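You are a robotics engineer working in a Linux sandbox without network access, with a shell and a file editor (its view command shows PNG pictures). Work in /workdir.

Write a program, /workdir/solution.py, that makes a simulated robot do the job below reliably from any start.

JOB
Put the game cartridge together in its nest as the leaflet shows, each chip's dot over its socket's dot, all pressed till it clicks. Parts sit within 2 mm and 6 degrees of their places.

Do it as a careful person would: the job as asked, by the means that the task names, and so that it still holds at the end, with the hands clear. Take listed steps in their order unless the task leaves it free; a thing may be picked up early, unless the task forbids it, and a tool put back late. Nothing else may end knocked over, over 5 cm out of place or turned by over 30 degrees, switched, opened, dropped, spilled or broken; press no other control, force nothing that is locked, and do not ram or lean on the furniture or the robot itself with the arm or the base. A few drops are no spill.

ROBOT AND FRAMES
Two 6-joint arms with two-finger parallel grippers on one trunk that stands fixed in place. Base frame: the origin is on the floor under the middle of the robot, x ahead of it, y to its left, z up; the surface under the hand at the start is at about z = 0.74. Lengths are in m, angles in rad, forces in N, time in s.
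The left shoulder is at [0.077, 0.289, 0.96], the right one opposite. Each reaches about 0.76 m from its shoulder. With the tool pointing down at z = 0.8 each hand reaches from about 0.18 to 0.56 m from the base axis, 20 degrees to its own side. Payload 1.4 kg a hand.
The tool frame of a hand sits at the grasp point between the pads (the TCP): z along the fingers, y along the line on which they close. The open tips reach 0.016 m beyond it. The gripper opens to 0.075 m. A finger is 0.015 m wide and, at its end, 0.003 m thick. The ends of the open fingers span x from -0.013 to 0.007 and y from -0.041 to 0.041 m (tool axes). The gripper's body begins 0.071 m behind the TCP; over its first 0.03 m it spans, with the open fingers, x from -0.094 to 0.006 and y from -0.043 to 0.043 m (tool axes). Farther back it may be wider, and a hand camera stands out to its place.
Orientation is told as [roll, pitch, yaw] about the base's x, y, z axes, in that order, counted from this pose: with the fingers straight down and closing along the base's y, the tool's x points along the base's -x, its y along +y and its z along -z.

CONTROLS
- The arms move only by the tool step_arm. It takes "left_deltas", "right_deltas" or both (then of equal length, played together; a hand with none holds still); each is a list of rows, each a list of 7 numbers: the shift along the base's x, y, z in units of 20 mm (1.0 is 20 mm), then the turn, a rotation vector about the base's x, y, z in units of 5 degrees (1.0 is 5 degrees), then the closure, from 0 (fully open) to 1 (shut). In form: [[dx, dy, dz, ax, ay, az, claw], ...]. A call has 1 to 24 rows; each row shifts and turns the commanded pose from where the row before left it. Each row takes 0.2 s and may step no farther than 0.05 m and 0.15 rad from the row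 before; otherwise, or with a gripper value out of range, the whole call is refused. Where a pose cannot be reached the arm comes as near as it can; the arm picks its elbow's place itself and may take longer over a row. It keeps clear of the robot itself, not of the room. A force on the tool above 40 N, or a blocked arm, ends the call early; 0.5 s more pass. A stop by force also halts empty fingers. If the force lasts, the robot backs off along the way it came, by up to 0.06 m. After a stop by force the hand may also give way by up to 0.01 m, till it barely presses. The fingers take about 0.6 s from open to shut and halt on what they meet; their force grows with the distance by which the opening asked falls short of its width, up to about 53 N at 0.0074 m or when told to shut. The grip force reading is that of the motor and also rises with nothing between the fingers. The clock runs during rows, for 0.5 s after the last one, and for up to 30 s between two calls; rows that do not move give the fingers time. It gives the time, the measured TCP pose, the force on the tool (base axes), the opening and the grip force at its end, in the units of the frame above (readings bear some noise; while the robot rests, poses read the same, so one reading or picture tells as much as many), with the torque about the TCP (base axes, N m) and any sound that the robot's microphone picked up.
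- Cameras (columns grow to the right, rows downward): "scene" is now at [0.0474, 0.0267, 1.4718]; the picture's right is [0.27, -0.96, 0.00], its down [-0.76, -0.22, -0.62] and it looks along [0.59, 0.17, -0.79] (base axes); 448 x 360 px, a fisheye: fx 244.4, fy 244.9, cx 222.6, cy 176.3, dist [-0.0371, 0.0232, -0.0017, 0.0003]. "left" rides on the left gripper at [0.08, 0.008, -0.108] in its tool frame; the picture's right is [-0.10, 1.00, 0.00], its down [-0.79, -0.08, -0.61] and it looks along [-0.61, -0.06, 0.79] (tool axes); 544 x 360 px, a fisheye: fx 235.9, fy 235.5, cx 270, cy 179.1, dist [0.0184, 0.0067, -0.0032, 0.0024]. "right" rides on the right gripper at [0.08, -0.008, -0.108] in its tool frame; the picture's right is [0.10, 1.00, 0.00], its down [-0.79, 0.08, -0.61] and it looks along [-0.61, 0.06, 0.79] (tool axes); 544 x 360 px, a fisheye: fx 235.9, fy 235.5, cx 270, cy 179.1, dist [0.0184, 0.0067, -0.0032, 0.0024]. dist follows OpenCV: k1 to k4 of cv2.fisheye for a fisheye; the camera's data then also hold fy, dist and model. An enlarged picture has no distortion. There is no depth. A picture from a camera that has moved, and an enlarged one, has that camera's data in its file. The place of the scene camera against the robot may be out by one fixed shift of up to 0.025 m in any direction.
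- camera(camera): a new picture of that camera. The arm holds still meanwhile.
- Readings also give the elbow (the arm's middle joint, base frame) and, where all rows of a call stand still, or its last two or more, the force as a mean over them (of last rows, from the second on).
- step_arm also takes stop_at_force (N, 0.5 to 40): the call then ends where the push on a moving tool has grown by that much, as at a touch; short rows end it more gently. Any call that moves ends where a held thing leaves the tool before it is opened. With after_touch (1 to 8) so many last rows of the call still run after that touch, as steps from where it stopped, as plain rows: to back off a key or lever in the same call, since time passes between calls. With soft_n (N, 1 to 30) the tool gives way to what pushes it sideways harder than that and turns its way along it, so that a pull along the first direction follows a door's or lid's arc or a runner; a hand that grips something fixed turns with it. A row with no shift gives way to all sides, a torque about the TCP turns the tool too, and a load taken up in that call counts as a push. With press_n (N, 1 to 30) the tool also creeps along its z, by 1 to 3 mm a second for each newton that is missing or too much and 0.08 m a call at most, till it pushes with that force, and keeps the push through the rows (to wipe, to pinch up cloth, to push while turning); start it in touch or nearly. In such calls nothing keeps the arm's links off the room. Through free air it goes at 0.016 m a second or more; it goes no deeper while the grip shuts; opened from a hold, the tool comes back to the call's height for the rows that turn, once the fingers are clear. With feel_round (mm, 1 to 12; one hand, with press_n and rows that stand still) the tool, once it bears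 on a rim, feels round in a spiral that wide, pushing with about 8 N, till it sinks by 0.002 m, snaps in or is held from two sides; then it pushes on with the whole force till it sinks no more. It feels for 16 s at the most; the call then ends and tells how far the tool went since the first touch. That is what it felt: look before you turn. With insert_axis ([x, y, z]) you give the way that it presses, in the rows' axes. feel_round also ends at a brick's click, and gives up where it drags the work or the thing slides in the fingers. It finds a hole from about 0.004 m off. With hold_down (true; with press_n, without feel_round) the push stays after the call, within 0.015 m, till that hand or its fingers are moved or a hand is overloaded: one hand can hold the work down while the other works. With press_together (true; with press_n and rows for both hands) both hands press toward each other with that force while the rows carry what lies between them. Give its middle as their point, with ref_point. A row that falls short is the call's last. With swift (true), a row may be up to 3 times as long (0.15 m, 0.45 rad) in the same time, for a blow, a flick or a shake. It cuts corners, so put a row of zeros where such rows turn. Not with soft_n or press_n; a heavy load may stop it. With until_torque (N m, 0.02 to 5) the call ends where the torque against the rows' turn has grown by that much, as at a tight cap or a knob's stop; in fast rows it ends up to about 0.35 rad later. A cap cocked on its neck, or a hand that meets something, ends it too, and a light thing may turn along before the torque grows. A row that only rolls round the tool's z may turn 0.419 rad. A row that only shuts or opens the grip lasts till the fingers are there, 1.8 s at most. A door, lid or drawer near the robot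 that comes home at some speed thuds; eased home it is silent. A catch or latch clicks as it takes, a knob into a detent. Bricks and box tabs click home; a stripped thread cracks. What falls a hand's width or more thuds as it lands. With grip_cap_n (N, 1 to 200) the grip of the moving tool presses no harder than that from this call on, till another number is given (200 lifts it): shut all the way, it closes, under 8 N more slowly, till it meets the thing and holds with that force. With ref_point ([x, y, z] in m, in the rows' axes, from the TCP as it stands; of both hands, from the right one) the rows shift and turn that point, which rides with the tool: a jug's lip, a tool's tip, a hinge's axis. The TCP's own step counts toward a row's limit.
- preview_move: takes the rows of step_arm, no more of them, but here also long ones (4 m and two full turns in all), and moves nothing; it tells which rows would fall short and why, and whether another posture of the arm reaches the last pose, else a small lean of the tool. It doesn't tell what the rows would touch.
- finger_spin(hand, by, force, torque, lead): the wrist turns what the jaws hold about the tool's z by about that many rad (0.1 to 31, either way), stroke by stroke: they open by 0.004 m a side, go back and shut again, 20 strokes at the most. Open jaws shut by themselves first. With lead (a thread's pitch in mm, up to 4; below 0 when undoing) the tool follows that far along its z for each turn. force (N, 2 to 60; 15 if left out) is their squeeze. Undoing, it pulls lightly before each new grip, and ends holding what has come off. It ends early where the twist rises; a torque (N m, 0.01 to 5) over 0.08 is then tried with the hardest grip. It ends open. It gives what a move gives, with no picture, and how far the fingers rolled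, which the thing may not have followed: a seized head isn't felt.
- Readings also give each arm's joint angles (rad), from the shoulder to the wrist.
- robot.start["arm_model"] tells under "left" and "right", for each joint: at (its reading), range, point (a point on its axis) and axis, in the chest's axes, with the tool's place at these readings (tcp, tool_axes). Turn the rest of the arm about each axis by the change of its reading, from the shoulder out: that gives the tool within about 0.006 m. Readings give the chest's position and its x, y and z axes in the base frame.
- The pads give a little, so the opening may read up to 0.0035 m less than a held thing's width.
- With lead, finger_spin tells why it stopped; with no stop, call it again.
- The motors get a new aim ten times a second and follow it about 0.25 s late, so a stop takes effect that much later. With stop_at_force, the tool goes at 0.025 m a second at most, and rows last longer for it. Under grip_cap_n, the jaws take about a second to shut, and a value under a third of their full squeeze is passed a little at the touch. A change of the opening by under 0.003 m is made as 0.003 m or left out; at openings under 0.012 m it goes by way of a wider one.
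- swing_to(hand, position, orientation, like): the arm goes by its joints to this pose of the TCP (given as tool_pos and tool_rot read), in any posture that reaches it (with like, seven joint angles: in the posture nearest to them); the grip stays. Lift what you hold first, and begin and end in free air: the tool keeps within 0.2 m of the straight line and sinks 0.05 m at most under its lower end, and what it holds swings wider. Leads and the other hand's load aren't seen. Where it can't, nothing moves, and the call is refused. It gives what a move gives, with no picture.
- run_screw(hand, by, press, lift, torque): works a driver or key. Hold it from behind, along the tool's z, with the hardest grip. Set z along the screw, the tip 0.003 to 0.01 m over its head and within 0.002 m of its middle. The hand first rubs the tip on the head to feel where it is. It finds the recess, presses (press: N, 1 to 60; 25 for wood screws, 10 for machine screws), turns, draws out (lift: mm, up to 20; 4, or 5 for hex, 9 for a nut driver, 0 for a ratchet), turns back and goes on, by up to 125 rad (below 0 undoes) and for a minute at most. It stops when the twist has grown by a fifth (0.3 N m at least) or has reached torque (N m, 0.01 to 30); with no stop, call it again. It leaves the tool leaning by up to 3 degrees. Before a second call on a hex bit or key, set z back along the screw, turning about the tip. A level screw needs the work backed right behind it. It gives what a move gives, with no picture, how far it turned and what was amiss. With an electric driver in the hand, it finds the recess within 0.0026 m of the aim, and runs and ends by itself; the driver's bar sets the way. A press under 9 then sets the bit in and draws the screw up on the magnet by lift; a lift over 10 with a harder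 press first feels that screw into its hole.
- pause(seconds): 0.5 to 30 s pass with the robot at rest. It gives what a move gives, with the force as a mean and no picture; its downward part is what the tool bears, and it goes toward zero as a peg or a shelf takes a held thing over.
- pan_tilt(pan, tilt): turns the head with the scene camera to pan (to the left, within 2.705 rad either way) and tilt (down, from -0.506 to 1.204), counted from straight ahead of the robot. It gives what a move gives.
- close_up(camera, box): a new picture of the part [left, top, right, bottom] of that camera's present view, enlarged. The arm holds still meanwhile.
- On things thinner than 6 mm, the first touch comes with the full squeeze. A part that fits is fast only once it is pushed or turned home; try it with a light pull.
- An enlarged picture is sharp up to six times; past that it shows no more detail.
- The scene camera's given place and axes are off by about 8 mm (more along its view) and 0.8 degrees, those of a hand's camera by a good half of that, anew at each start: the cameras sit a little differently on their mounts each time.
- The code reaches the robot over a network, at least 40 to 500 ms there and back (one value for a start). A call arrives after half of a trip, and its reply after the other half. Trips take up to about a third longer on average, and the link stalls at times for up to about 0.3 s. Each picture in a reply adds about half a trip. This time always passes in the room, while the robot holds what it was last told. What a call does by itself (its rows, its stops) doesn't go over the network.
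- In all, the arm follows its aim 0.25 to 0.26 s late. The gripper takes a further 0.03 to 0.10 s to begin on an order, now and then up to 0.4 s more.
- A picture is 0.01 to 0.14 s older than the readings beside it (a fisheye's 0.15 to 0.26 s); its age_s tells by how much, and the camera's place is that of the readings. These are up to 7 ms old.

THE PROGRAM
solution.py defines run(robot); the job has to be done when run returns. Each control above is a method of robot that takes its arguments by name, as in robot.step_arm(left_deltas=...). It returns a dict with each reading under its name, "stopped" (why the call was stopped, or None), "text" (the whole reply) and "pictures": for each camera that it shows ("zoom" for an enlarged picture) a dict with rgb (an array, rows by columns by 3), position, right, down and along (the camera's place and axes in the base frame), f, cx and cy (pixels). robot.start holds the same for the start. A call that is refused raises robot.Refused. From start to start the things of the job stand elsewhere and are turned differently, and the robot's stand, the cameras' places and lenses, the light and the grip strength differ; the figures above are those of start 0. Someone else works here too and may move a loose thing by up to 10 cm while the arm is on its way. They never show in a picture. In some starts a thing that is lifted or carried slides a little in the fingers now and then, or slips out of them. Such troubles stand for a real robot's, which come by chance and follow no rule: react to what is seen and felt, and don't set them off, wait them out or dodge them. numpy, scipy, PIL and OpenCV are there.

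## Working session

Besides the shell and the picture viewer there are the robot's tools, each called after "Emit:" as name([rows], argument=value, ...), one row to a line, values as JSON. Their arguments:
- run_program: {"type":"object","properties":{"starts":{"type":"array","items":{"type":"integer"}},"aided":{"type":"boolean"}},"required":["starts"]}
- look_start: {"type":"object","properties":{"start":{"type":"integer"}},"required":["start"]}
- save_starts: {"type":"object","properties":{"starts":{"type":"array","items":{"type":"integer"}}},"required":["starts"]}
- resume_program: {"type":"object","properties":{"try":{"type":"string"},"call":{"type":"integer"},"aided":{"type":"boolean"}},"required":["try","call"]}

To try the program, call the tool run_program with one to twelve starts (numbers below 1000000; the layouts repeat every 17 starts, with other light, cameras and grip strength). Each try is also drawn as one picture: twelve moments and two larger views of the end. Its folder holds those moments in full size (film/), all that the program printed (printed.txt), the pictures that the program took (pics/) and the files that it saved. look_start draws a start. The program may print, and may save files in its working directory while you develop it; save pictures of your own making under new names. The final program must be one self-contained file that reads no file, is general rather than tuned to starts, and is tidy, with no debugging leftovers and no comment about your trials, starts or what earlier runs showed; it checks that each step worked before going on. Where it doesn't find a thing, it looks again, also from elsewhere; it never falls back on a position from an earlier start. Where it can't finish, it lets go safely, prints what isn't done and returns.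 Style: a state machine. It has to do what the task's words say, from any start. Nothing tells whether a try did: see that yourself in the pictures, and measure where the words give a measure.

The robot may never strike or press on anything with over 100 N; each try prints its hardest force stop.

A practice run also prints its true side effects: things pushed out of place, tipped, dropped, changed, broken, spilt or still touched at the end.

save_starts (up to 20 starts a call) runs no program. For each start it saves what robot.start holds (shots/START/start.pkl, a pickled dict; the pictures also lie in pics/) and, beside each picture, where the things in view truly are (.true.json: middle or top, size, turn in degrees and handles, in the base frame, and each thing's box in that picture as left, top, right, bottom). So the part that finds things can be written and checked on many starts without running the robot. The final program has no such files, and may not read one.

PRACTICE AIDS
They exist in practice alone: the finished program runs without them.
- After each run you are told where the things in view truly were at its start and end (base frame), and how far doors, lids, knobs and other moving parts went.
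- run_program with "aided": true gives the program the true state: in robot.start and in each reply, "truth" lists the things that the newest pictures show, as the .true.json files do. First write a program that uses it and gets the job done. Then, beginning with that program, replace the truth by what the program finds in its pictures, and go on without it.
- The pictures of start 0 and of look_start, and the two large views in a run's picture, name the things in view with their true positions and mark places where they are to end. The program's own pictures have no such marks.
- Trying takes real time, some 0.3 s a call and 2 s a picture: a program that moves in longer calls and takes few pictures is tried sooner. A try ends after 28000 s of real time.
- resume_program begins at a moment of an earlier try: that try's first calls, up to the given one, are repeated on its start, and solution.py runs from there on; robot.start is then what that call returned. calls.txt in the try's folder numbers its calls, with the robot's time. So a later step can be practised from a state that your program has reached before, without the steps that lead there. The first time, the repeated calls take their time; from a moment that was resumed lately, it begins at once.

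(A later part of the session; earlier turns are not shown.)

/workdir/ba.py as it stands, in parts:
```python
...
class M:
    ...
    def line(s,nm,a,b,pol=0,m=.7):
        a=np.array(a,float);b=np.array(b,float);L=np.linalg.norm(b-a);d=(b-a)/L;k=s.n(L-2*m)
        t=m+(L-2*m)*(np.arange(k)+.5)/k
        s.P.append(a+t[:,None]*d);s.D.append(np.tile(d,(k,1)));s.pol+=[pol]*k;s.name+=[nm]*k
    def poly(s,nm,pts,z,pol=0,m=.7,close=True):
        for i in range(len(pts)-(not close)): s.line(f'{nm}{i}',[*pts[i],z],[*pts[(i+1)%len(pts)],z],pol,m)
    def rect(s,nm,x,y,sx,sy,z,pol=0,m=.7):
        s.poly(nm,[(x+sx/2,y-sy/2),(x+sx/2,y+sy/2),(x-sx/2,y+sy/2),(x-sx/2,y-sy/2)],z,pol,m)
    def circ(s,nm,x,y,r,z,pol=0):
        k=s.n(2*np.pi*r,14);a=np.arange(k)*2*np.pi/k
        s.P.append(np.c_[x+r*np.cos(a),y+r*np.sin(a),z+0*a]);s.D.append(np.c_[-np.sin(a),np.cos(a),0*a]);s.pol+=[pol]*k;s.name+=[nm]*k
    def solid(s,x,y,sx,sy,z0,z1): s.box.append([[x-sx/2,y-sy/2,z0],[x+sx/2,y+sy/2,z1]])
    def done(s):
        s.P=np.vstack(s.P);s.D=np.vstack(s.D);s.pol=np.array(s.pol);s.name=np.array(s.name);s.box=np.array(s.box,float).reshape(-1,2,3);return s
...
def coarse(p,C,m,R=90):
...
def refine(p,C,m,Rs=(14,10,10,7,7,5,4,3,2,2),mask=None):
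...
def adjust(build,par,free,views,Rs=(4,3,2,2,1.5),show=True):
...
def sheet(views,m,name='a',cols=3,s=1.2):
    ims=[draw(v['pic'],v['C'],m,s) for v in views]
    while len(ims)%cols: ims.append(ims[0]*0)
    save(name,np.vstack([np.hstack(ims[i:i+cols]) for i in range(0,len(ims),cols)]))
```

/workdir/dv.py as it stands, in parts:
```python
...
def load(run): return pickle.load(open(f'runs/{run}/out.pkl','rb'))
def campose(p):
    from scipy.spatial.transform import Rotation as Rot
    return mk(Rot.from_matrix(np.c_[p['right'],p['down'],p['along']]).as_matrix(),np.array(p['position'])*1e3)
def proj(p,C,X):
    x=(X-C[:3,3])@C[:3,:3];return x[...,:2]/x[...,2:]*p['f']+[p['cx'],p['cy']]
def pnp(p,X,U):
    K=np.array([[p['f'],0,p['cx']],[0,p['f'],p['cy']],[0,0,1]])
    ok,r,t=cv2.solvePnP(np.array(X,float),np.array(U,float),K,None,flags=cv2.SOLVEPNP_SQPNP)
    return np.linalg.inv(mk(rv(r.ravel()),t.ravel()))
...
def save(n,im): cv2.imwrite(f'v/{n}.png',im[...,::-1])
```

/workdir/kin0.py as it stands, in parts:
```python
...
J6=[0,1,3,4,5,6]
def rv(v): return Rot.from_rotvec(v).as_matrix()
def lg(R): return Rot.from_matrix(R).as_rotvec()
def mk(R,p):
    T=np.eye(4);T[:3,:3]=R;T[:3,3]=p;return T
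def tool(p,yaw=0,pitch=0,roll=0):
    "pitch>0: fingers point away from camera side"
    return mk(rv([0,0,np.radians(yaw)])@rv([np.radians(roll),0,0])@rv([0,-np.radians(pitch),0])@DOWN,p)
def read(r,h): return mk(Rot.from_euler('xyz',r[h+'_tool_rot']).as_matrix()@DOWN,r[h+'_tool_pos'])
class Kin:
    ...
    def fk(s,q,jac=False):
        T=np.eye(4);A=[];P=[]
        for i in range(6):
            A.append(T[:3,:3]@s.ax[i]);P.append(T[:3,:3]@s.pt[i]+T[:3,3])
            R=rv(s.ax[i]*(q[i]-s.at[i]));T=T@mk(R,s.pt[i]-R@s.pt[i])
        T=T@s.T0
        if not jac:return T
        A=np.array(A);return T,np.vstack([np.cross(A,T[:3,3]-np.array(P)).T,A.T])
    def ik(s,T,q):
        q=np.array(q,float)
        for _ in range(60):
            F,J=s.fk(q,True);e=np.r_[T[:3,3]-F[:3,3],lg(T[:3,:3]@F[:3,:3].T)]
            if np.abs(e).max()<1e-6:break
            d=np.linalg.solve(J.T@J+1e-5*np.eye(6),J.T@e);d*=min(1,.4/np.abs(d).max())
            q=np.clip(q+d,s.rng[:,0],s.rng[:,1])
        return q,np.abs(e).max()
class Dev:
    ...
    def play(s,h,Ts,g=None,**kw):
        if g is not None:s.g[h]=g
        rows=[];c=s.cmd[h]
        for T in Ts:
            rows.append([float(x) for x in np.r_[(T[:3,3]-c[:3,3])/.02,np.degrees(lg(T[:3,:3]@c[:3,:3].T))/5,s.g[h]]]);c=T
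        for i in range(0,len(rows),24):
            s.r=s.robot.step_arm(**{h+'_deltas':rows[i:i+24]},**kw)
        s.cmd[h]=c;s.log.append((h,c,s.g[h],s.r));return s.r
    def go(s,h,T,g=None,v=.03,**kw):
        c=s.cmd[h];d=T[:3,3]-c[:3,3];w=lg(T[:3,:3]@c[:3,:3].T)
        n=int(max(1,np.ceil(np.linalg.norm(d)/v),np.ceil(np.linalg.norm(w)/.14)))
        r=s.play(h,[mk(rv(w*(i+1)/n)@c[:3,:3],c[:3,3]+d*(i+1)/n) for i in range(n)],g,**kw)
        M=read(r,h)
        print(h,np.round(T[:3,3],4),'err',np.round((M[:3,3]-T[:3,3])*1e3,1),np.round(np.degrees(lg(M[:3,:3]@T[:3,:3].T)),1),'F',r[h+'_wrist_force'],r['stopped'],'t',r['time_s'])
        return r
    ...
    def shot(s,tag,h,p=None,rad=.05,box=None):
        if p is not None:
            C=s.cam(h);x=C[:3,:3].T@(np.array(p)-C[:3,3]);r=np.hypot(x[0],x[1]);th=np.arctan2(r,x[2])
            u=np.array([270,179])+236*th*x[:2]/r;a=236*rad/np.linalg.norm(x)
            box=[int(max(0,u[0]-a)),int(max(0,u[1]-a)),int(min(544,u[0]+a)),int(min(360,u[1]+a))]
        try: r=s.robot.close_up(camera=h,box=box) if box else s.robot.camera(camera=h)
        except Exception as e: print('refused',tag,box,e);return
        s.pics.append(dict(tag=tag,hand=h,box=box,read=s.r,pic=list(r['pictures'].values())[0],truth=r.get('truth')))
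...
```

View /workdir/v/a.png

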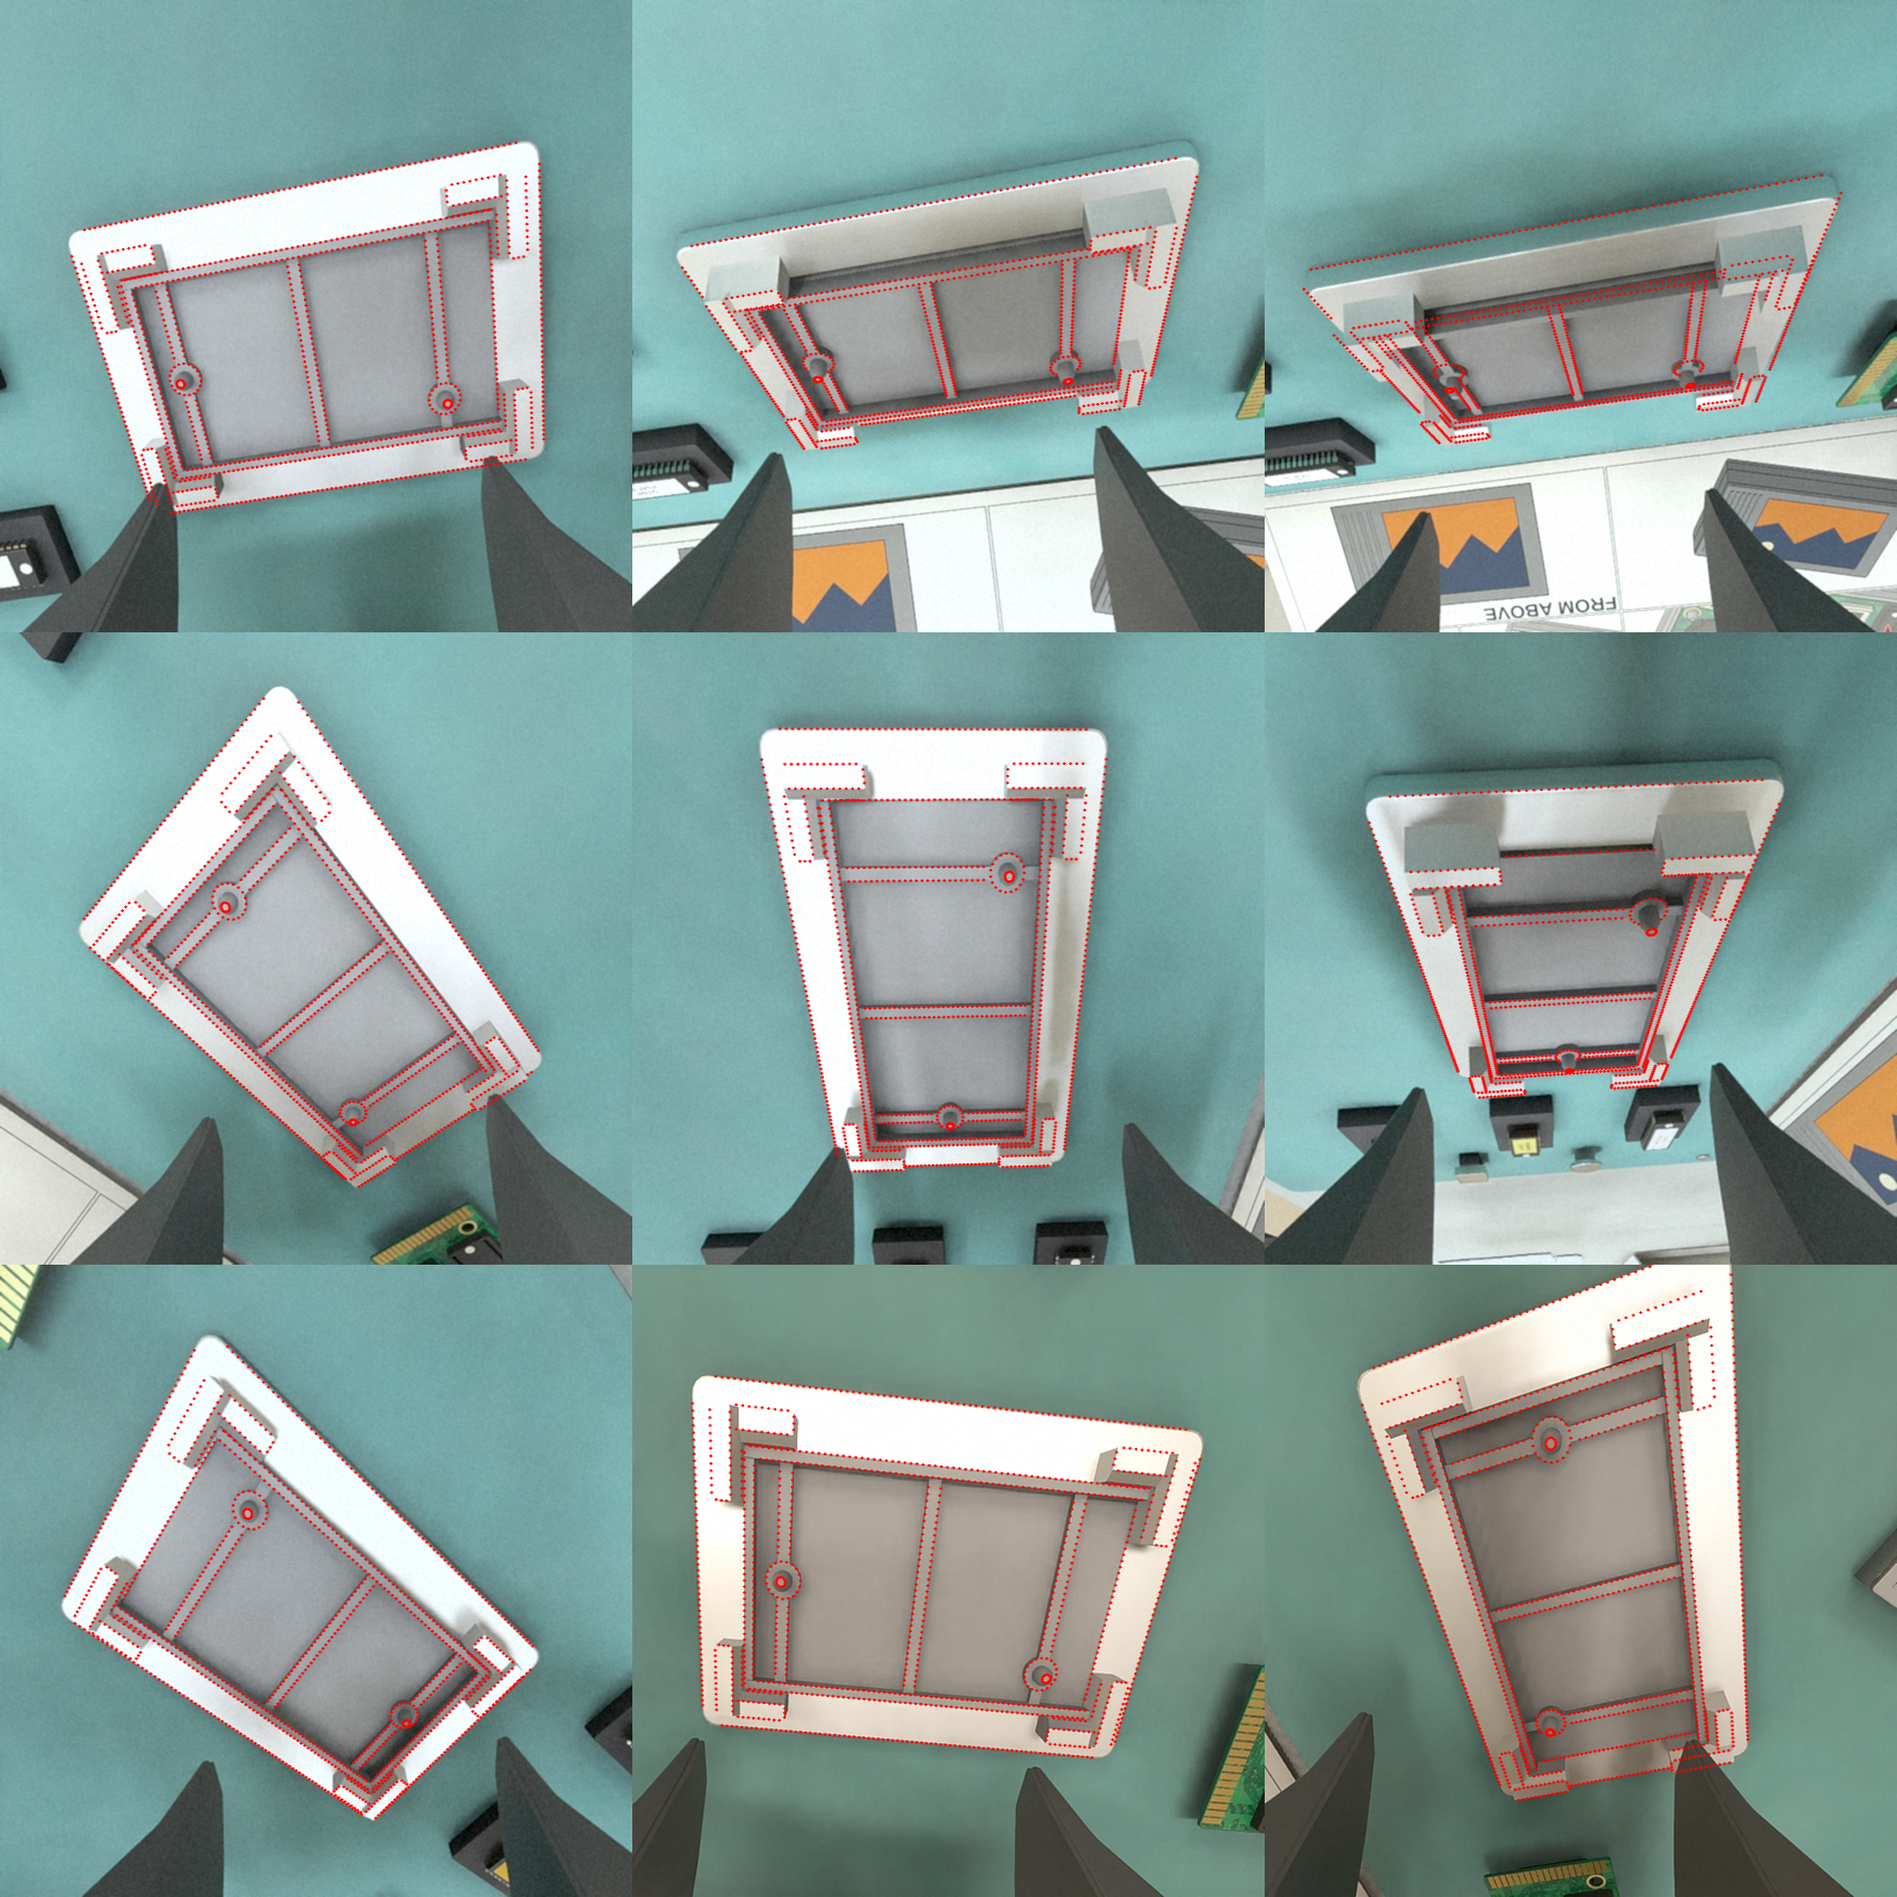

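```bash
cd /workdir; cat > m_small.py <<'E'
from ba import *
import m_nest,os
npar=pickle.load(open('nest.pkl','rb'))[0]
for k in 't zr zb pz gz fz gzc'.split(): npar[k]-=.25
par=dict(pw=30,pl=52,pz=10,cz=17.3,bw=13.8,gl=40.6,sl=30.4,ll=20.3,lbw=6.3,glw=11.5,gll=31,glo=-2.8,slw=11.5,sll=21,slo=-2.8,dr=1.9,gd=17.7,sd=12.6,ld=7.7,
 cr=9.6,crz=12.2,shw=17.4,shl=19.4,shz=13,bkw=12,bkl=24,bkz=9,gx=0,gy=0,sx=0,sy=0,lx=0,ly=0,cx=0,cy=0,hx=0,hy=0,pinw=1.4,pino=8,pinz=16,lpino=4.2)
def build(p,m):
    g=type('o',(),p)
    for x in(50,-20,-90): m.rect('pad',x,-125,g.pw,g.pl,g.pz,0,2);m.solid(x,-125,g.pw,g.pl,0,g.pz)
    for nm,x,y,s,L,W,lw,ll,lo,d,n,po in[('g',50+g.gx,-125+g.gy,1,g.gl,g.bw,g.glw,g.gll,g.glo,g.gd,16,g.pino),('s',-20+g.sx,-125+g.sy,-1,g.sl,g.bw,g.slw,g.sll,g.slo,g.sd,12,g.pino),('l',-90+g.lx,-125+g.ly,-1,g.ll,g.lbw,0,0,0,g.ld,8,g.lpino)]:
        m.rect(nm+'body',x,y,W,L,g.cz);m.solid(x,y,W,L,g.pz+3,g.cz);m.circ(nm+'dot',x,y+s*d,g.dr,g.cz,1)
        if lw:m.rect(nm+'lab',x,y+s*lo,lw,ll,g.cz,1)
        for k in(-1,1):
            for i in range(n):
                yy=y+(i-(n-1)/2)*2.54
                m.line('pino',(x+k*po,yy-k*.5,g.pinz),(x+k*po,yy+k*.5,g.pinz),1,.1)
                for e in(-1,1): m.line('pins',(x+k*(po-.4)+e*.3,yy+e*g.pinw/2,g.pinz),(x+k*(po-.4)-e*.3,yy+e*g.pinw/2,g.pinz),1,.1)
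    m.circ('coin',15+g.cx,-190+g.cy,g.cr,g.crz)
    m.rect('shield',-55+g.hx,-190+g.hy,g.shw,g.shl,g.shz,0,1.2);m.solid(-55,-190,18,20,8.5,g.shz);m.rect('block',-55,-190,g.bkw,g.bkl,g.bkz,0,1.5)
    return m_nest.build(npar,m)
if __name__=='__main__':
    if os.path.exists('small.pkl'): par.update(pickle.load(open('small.pkl','rb'))[0])
    m=build(par,M());V=[];Cl={}
    P=load('004_start0')['pics'];W=np.linalg.inv(mk(np.eye(3),[360,10,748]))
    wide={}
    for v in P:
        if v['pic']['f']<600 and v['tag'].startswith('save'):
            C0=W@campose(v['pic']);C=coarse(v['pic'],C0,m,40);C,q=refine(v['pic'],C,m);v['C']=C;V.append(v);wide[v['tag'][4:]]=C@np.linalg.inv(C0);print(v['tag'],q)
    for v in P:
        if v['pic']['f']>600 and not v['tag'].startswith('nest'):
            nm=v['tag'].split('_')[0];C0=wide[v['tag'][len(nm):]]@W@campose(v['pic'])
            mm=build(par,M());U=proj(v['pic'],C0,mm.P);k=((U>-30)&(U<570)).all(1);mm.P,mm.D,mm.pol=mm.P[k],mm.D[k],mm.pol[k]
            C=coarse(v['pic'],C0,mm,72);C,q=refine(v['pic'],C,mm);v['C']=C;print(v['tag'],round(q,2));V.append(v)
    free=[k for k in par if k not in('pz',)]
    m,res,obs=adjust(build,par,free,V,(9,8,7,6,5,4,3,2,2,1.5))
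    pickle.dump((par,[(v['tag'],v['C']) for v in V]),open('small.pkl','wb'))
    sheet(V,m,cols=5,s=.75)
E
python3 m_small.py 2>&1 | tail -2; python3 m_small.py 2>&1 | tail -2
```

```text
pw=29.86(0.01) pl=51.93(0.02) cz=17.52(0.01) bw=13.86(0.01) gl=40.43(0.03) sl=30.29(0.02) ll=19.53(0.05) lbw=6.51(0.01) glw=11.14(0.01) gll=31.77(0.02) glo=-2.50(0.01) slw=11.12(0.01) sll=21.63(0.02) slo=-2.51(0.01) dr=1.88(0.00) gd=17.92(0.01) sd=12.84(0.01) ld=7.75(0.01) cr=9.69(0.03) crz=11.99(0.12) shw=18.13(0.03) shl=20.05(0.04) shz=13.11(0.07) bkw=12.20(0.06) bkl=26.25(0.05) bkz=7.60(0.09) gx=0.00(0.01) gy=-0.01(0.01) sx=0.05(0.01) sy=0.03(0.01) lx=0.10(0.01) ly=0.06(0.01) cx=0.19(0.07) cy=-0.05(0.04) hx=-0.03(0.03) hy=0.00(0.02) pinw=1.55(0.01) pino=7.89(0.01) pinz=15.73(0.02) lpino=4.11(0.01)
views [(0.14, 0.79, 0.08), (0.18, 0.75, -0.07), (0.19, 0.68, 0.0), (0.5, 0.4, 0.15), (0.16, 0.97, -0.0), (0.25, 0.92, 0.23), (0.19, 0.9, 0.1), (0.22, 0.83, 0.15), (0.09, 1.0, -0.0), (0.1, 0.3, 0.01), (0.24, 0.8, -0.06), (0.19, 0.89, 0.01), (0.12, 0.94, -0.07), (0.25, 0.7, 0.0), (0.26, 0.81, 0.27), (0.12, 0.91, 0.13), (0.16, 0.91, 0.13), (0.08, 0.91, -0.0), (0.26, 0.72, -0.0), (0.1, 0.97, -0.02), (0.12, 0.97, 0.03), (0.57, 0.52, 0.01), (0.17, 0.96, -0.09), (0.11, 1.0, 0.0)]
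pw=29.86(0.01) pl=51.93(0.02) cz=17.52(0.01) bw=13.86(0.01) gl=40.42(0.03) sl=30.29(0.02) ll=19.51(0.05) lbw=6.52(0.02) glw=11.14(0.01) gll=31.76(0.02) glo=-2.49(0.01) slw=11.12(0.01) sll=21.63(0.02) slo=-2.51(0.01) dr=1.88(0.00) gd=17.92(0.01) sd=12.83(0.01) ld=7.75(0.01) cr=9.69(0.03) crz=11.98(0.12) shw=18.14(0.03) shl=20.05(0.04) shz=13.09(0.07) bkw=12.19(0.06) bkl=26.30(0.05) bkz=7.33(0.13) gx=-0.00(0.01) gy=-0.01(0.01) sx=0.05(0.01) sy=0.03(0.01) lx=0.09(0.01) ly=0.06(0.01) cx=0.20(0.07) cy=-0.06(0.04) hx=-0.04(0.03) hy=-0.02(0.02) pinw=1.55(0.01) pino=7.89(0.01) pinz=15.73(0.02) lpino=4.11(0.01)
views [(0.14, 0.79, 0.08), (0.18, 0.74, -0.07), (0.19, 0.68, 0.01), (0.52, 0.4, 0.18), (0.16, 0.97, -0.01), (0.26, 0.91, 0.23), (0.18, 0.92, 0.12), (0.17, 0.8, 0.14), (0.13, 1.0, -0.0), (0.12, 0.3, 0.02), (0.25, 0.8, -0.06), (0.19, 0.89, 0.01), (0.13, 0.94, -0.05), (0.26, 0.72, 0.0), (0.27, 0.81, 0.27), (0.12, 0.91, 0.13), (0.14, 0.92, 0.12), (0.08, 0.9, -0.01), (0.2, 0.71, -0.0), (0.11, 0.97, -0.03), (0.12, 0.97, 0.03), (0.58, 0.51, 0.01), (0.12, 0.93, -0.06), (0.11, 1.0, 0.0)]
```

View /workdir/v/a.png

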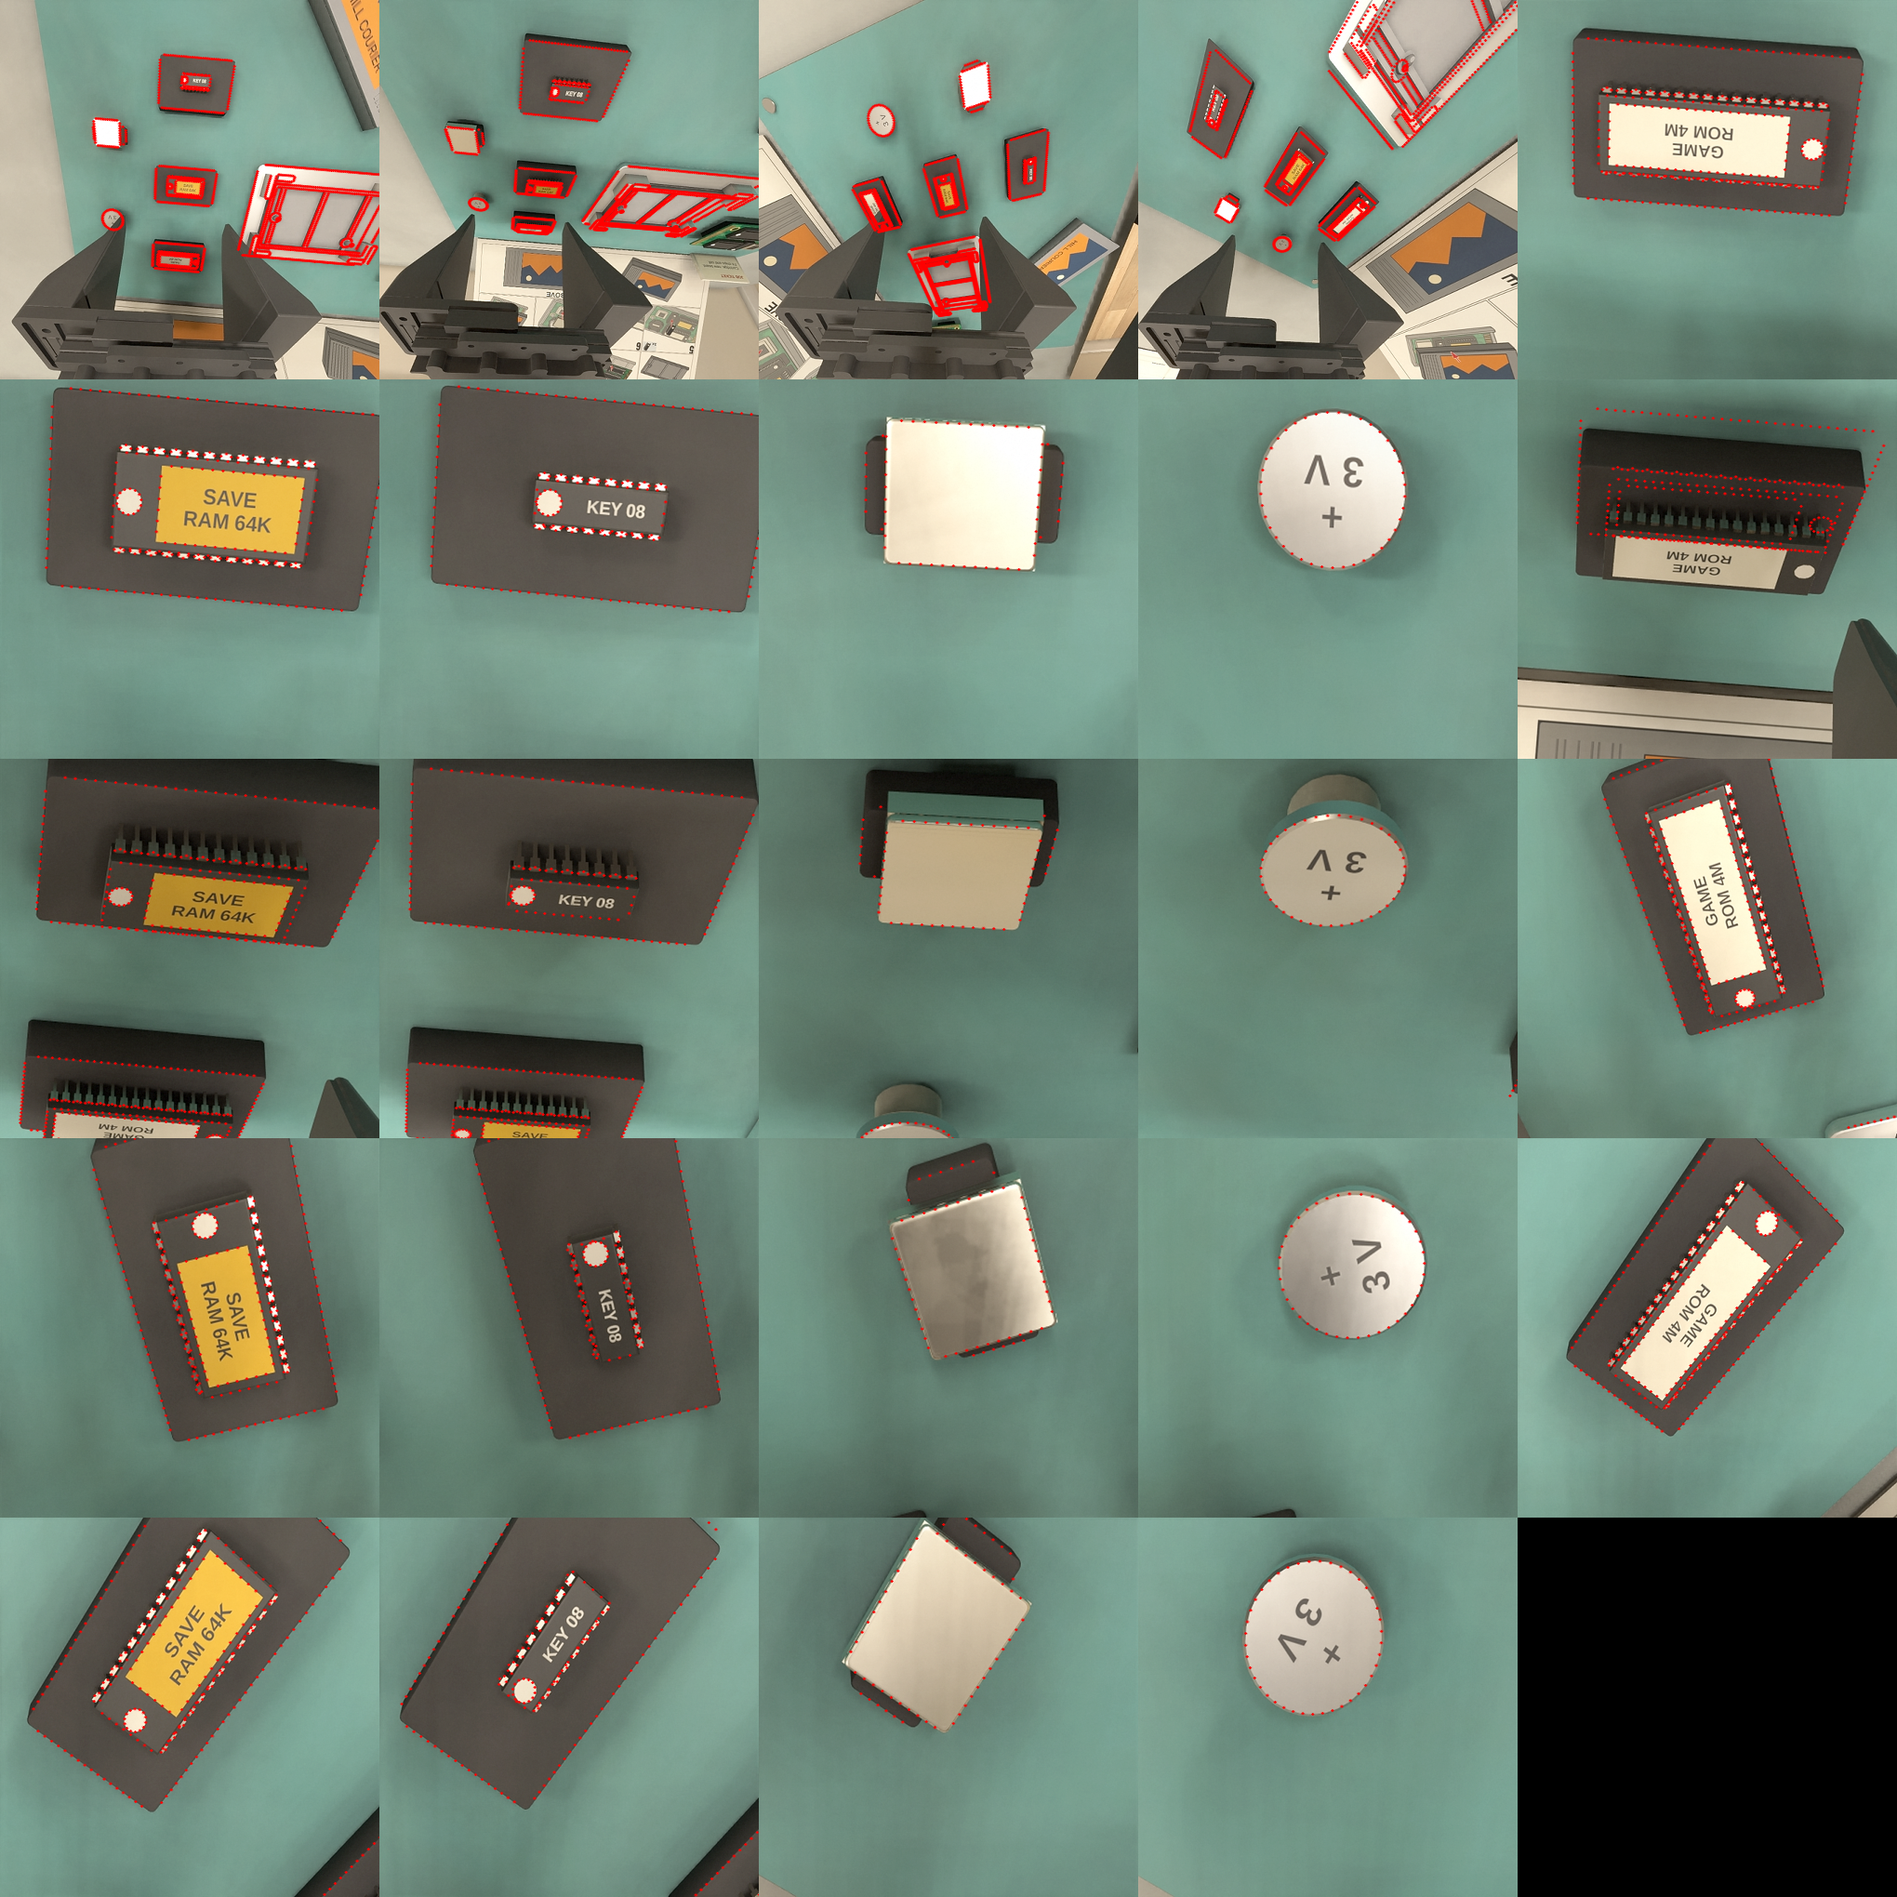

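```bash
cd /workdir; python3 - <<'E'
from dv import *
from kin0 import *
np.set_printoptions(precision=2,suppress=True,linewidth=200)
for run in['004_start0','004_start10']:
    o=load(run)
    K={h:Kin(o['start'],h) for h in('left','right')}
    E=[]
    for h,c,g,r in o['log']:
        q=np.array(r[h+'_joint angles'])[J6];F=K[h].fk(q);Mx=read(r,h)
        E.append(np.r_[(F[:3,3]-Mx[:3,3])*1e3,lg(F[:3,:3]@Mx[:3,:3].T)*1e3])
    print(np.mean(E,0),np.std(E,0))
    for h in K:
        k=K[h]
        # zero configuration geometry
        T=np.eye(4)
        for i in range(6):
            print(h,i,(T[:3,:3]@k.ax[i])*100,(T[:3,:3]@k.pt[i]+T[:3,3])*1e3)
            R=rv(k.ax[i]*([0,0,np.pi/2,np.pi/2,np.pi/2,0][i]-k.at[i]));T=T@mk(R,k.pt[i]-R@k.pt[i])
        print((T@k.T0)[:3]*1e3)
E
python3 -c "
from dv import *
o=load('004_start10');P=o['pics']
p=P[4]['pic'];k=544/350
U=np.array([(1572-1400,48),(1688-1400,122),(1576-1400,303),(1476-1400,257)])*k
C=pnp(p,[(-29,50,12),(29,50,12),(29,-50,12),(-29,-50,12)],U)
print(C)
save('a',rect(p,C,12,34,55,14))
"
```

```text
[-0.31  0.01  0.13  0.03  0.28  0.21] [0.25 0.24 0.24 0.82 1.   1.13]
left 0 [   0.    0. -100.] [ 59.8 300.  919.2]
left 1 [  0. 100.   0.] [ 79.83 299.95 960.1 ]
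left 2 [  0. 100.   0.] [  79.78  300.   1224.07]
left 3 [  0. 100.   0.] [ 324.78  299.97 1284.13]
left 4 [100.  -0.  -0.] [ 364.28  300.02 1210.1 ]
left 5 [  0.01   0.   100.  ] [ 324.78  299.99 1174.82]
[[-1000.      -0.04    -0.06   280.79]
 [   -0.04  1000.      -0.08   299.94]
 [    0.06    -0.08 -1000.    1043.78]]
right 0 [  0.   0. 100.] [  59.8 -300.   919.2]
right 1 [ -0.01 100.     0.  ] [  79.78 -299.93  960.1 ]
right 2 [ -0.01 100.    -0.  ] [  79.78 -299.92 1224.15]
right 3 [ -0.01 100.    -0.  ] [ 324.82 -299.92 1284.09]
right 4 [-100.     -0.01    0.01] [ 364.28 -300.02 1210.13]
right 5 [  -0.02    0.   -100.  ] [ 324.73 -300.   1174.79]
[[-1000.      -0.05    -0.11   280.73]
 [   -0.05  1000.       0.    -300.  ]
 [    0.11     0.   -1000.    1043.78]]
[ 0.08  0.09 -0.09  0.12 -0.19  0.24] [0.27 0.24 0.26 0.75 0.86 1.27]
left 0 [   0.    0. -100.] [ 60.  300.1 919. ]
left 1 [ -0. 100.   0.] [ 80.03 300.06 959.9 ]
left 2 [ -0. 100.   0.] [  80.03  300.09 1223.9 ]
left 3 [ -0. 100.   0.] [ 325.04  300.06 1283.93]
left 4 [100.     0.     0.01] [ 364.52  300.11 1209.95]
left 5 [ -0.01   0.   100.  ] [ 325.    300.12 1174.63]
[[-1000.      -0.16     0.05   281.05]
 [   -0.16  1000.      -0.04   300.1 ]
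 [   -0.05    -0.04 -1000.    1043.64]]
right 0 [  0.   0. 100.] [  60.  -299.9  919. ]
right 1 [ -0.01 100.     0.  ] [  80.02 -299.83  959.9 ]
right 2 [ -0.01 100.    -0.  ] [  79.99 -299.85 1223.91]
right 3 [ -0.01 100.    -0.  ] [ 325.   -299.83 1283.94]
right 4 [-100.   -0.    0.] [ 364.44 -299.88 1209.94]
right 5 [  -0.01   -0.01 -100.  ] [ 324.97 -299.86 1174.63]
[[-1000.      -0.09    -0.09   280.97]
 [   -0.09  1000.      -0.06  -299.9 ]
 [    0.09    -0.06 -1000.    1043.57]]
[[ 8.80023038e-01  4.06773750e-01  2.45141937e-01 -3.29325600e+01]
 [ 4.70944436e-01 -8.14142253e-01 -3.39681807e-01  2.80257953e+01]
 [ 6.14067661e-02  4.14376047e-01 -9.08031773e-01  1.86897023e+02]
 [ 0.00000000e+00  0.00000000e+00  0.00000000e+00  1.00000000e+00]]
```

View /workdir/v/a.png

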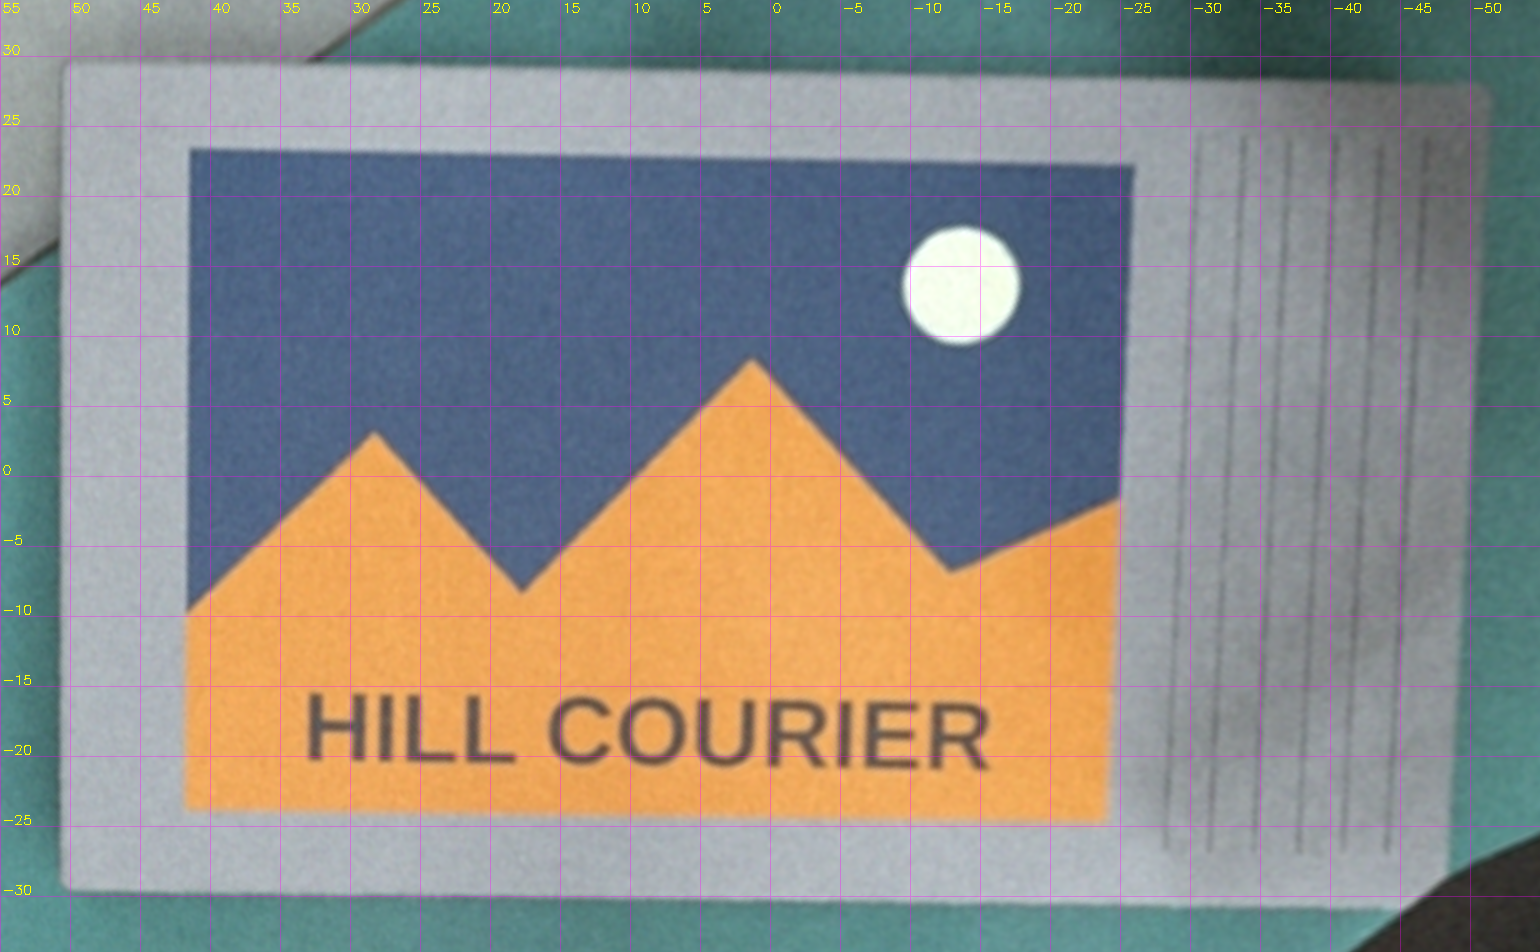

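```bash
cd /workdir; cat > m_front.py <<'E'
from ba import *
par=dict(W=58,L=100,t=12,lw=47,ll=66,ly=8,lx=0,lz=12,mx=14,my=-13,mr=4.2,ax=-10,bx=3,by=28,cx=-8,cy=17.5,dx=8.5,dy=1.3,ex=-6.5,ey=-13.5,fx=-1,bz=0)
def build(p,m):
    g=type('o',(),p)
    m.rect('out',0,0,g.W,g.L,g.t,0,2);m.solid(0,0,g.W,g.L,0,g.t)
    m.rect('lab',g.lx,g.ly,g.lw,g.ll,g.lz);m.circ('moon',g.mx,g.my,g.mr,g.lz,1)
    m.poly('hill',[(g.fx,g.ly-g.ll/2),(g.ex,g.ey),(g.dx,g.dy),(g.cx,g.cy),(g.bx,g.by),(g.ax,g.ly+g.ll/2)],g.lz,1,.7,False)
    return m.done()
if __name__=='__main__':
    m=build(par,M());V=[]
    for v in load('004_start10')['pics']:
        if not v['tag'].startswith('front'):continue
        best=(0,)
        for c,a in[((309,304),54),((290,239),57)]:
            C0=np.linalg.inv(mk(rv([0,0,np.radians(a)]),[*c,748]))@campose(v['pic']);C=coarse(v['pic'],C0,m,70)
            C,q=refine(v['pic'],C,m)
            if q>best[0]:best=q,C
        print(v['tag'],round(best[0],2));v['C']=best[1]
        if best[0]>.45:V.append(v)
    m,res,obs=adjust(build,par,[k for k in par if k not in('t','lw','bz','lz')],V,(6,5,4,3,2,2,1.5))
    sheet(V,m,s=1)
E
python3 m_front.py
cat kin0.py > solution.py; cat >> solution.py <<'E'
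def run(robot):
    D=Dev(robot)
    T={t['name']:np.array(t['centre']) for t in robot.start['truth']}
    N=T['save chip']+[.02,.125,-.002]
    def rest(h,n=3,g=None): D.play(h,[D.cmd[h]]*n,g)
    if N[0]<.4:
        D.go('left',tool([.3,.36,.95]))
        D.go('right',tool([.26,-.08,.85],0,-10))
        for g in(0,.33,.66,.85,1):
            rest('right',5,g);D.shot(f'own_{g}','right',box=[170,70,370,270]);D.shot(f'tip_{g}','right',box=[225,105,315,195] if g>.5 else [290,105,380,195])
        D.go('right',tool([.30,-.12,.93],0,0),g=0)
        D.go('right',tool([.30,-.07,.93],90,50))
        for yaw,g in[(0,.6),(-45,.6),(-90,.6),(-90,1),(60,.6)]:
            D.go('left',tool([.3,.06,.87],yaw),g=g);rest('left',4)
            D.shot(f'other_{yaw}_{g}','right',[.3,.06,.89],.06);D.shot(f'othertip_{yaw}_{g}','right',[.3,.06,.865],.03)
    else:
        D.go('right',tool([.3,-.36,.95]))
        h='left';k=D.kin[h]
        D.go(h,tool([.41,.11,.86],-40,10));rest(h)
        q0,e=k.ik(D.cmd[h],D.q(h));print(q0,e)
        amp=np.array([1,1,1,2,2,2])
        seq=list(np.arange(0,31,3))+list(np.arange(27,-31,-3))+list(np.arange(-28,20,2))
        for a in seq:
            q=q0+a*1e-3*amp;D.play(h,[k.fk(q)]*2)
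            print(a,np.round((D.q(h)-q0)*1e3).astype(int),np.round((q-D.q(h))*1e3).astype(int),D.r[h+'_wrist_force'])
            if a%6==0:D.shot(f'fr{a}',h,box=[170,20,370,220])
    D.save()
E
```

```text
front_0_-15 0.63
front_0_25 0.74
front_60_0 0.6
front_-80_0 0.69
front_-80_35 0.83
front_-130_0 0.7
W=59.22(0.05) L=102.00(0.09) ll=67.50(0.04) ly=8.07(0.02) lx=-0.00(0.01) mx=14.85(0.03) my=-13.62(0.03) mr=4.12(0.02) ax=-9.30(0.06) bx=3.89(0.05) by=28.37(0.05) cx=-7.46(0.04) cy=17.53(0.05) dx=9.53(0.04) dy=1.28(0.04) ex=-5.58(0.04) ey=-13.58(0.05) fx=0.02(0.05)
views [(0.09, 0.99, 0.12), (0.14, 0.96, -0.11), (0.06, 1.0, 0.17), (0.11, 0.9, -0.02), (0.22, 0.92, -0.13), (0.12, 0.87, 0.02)]
```

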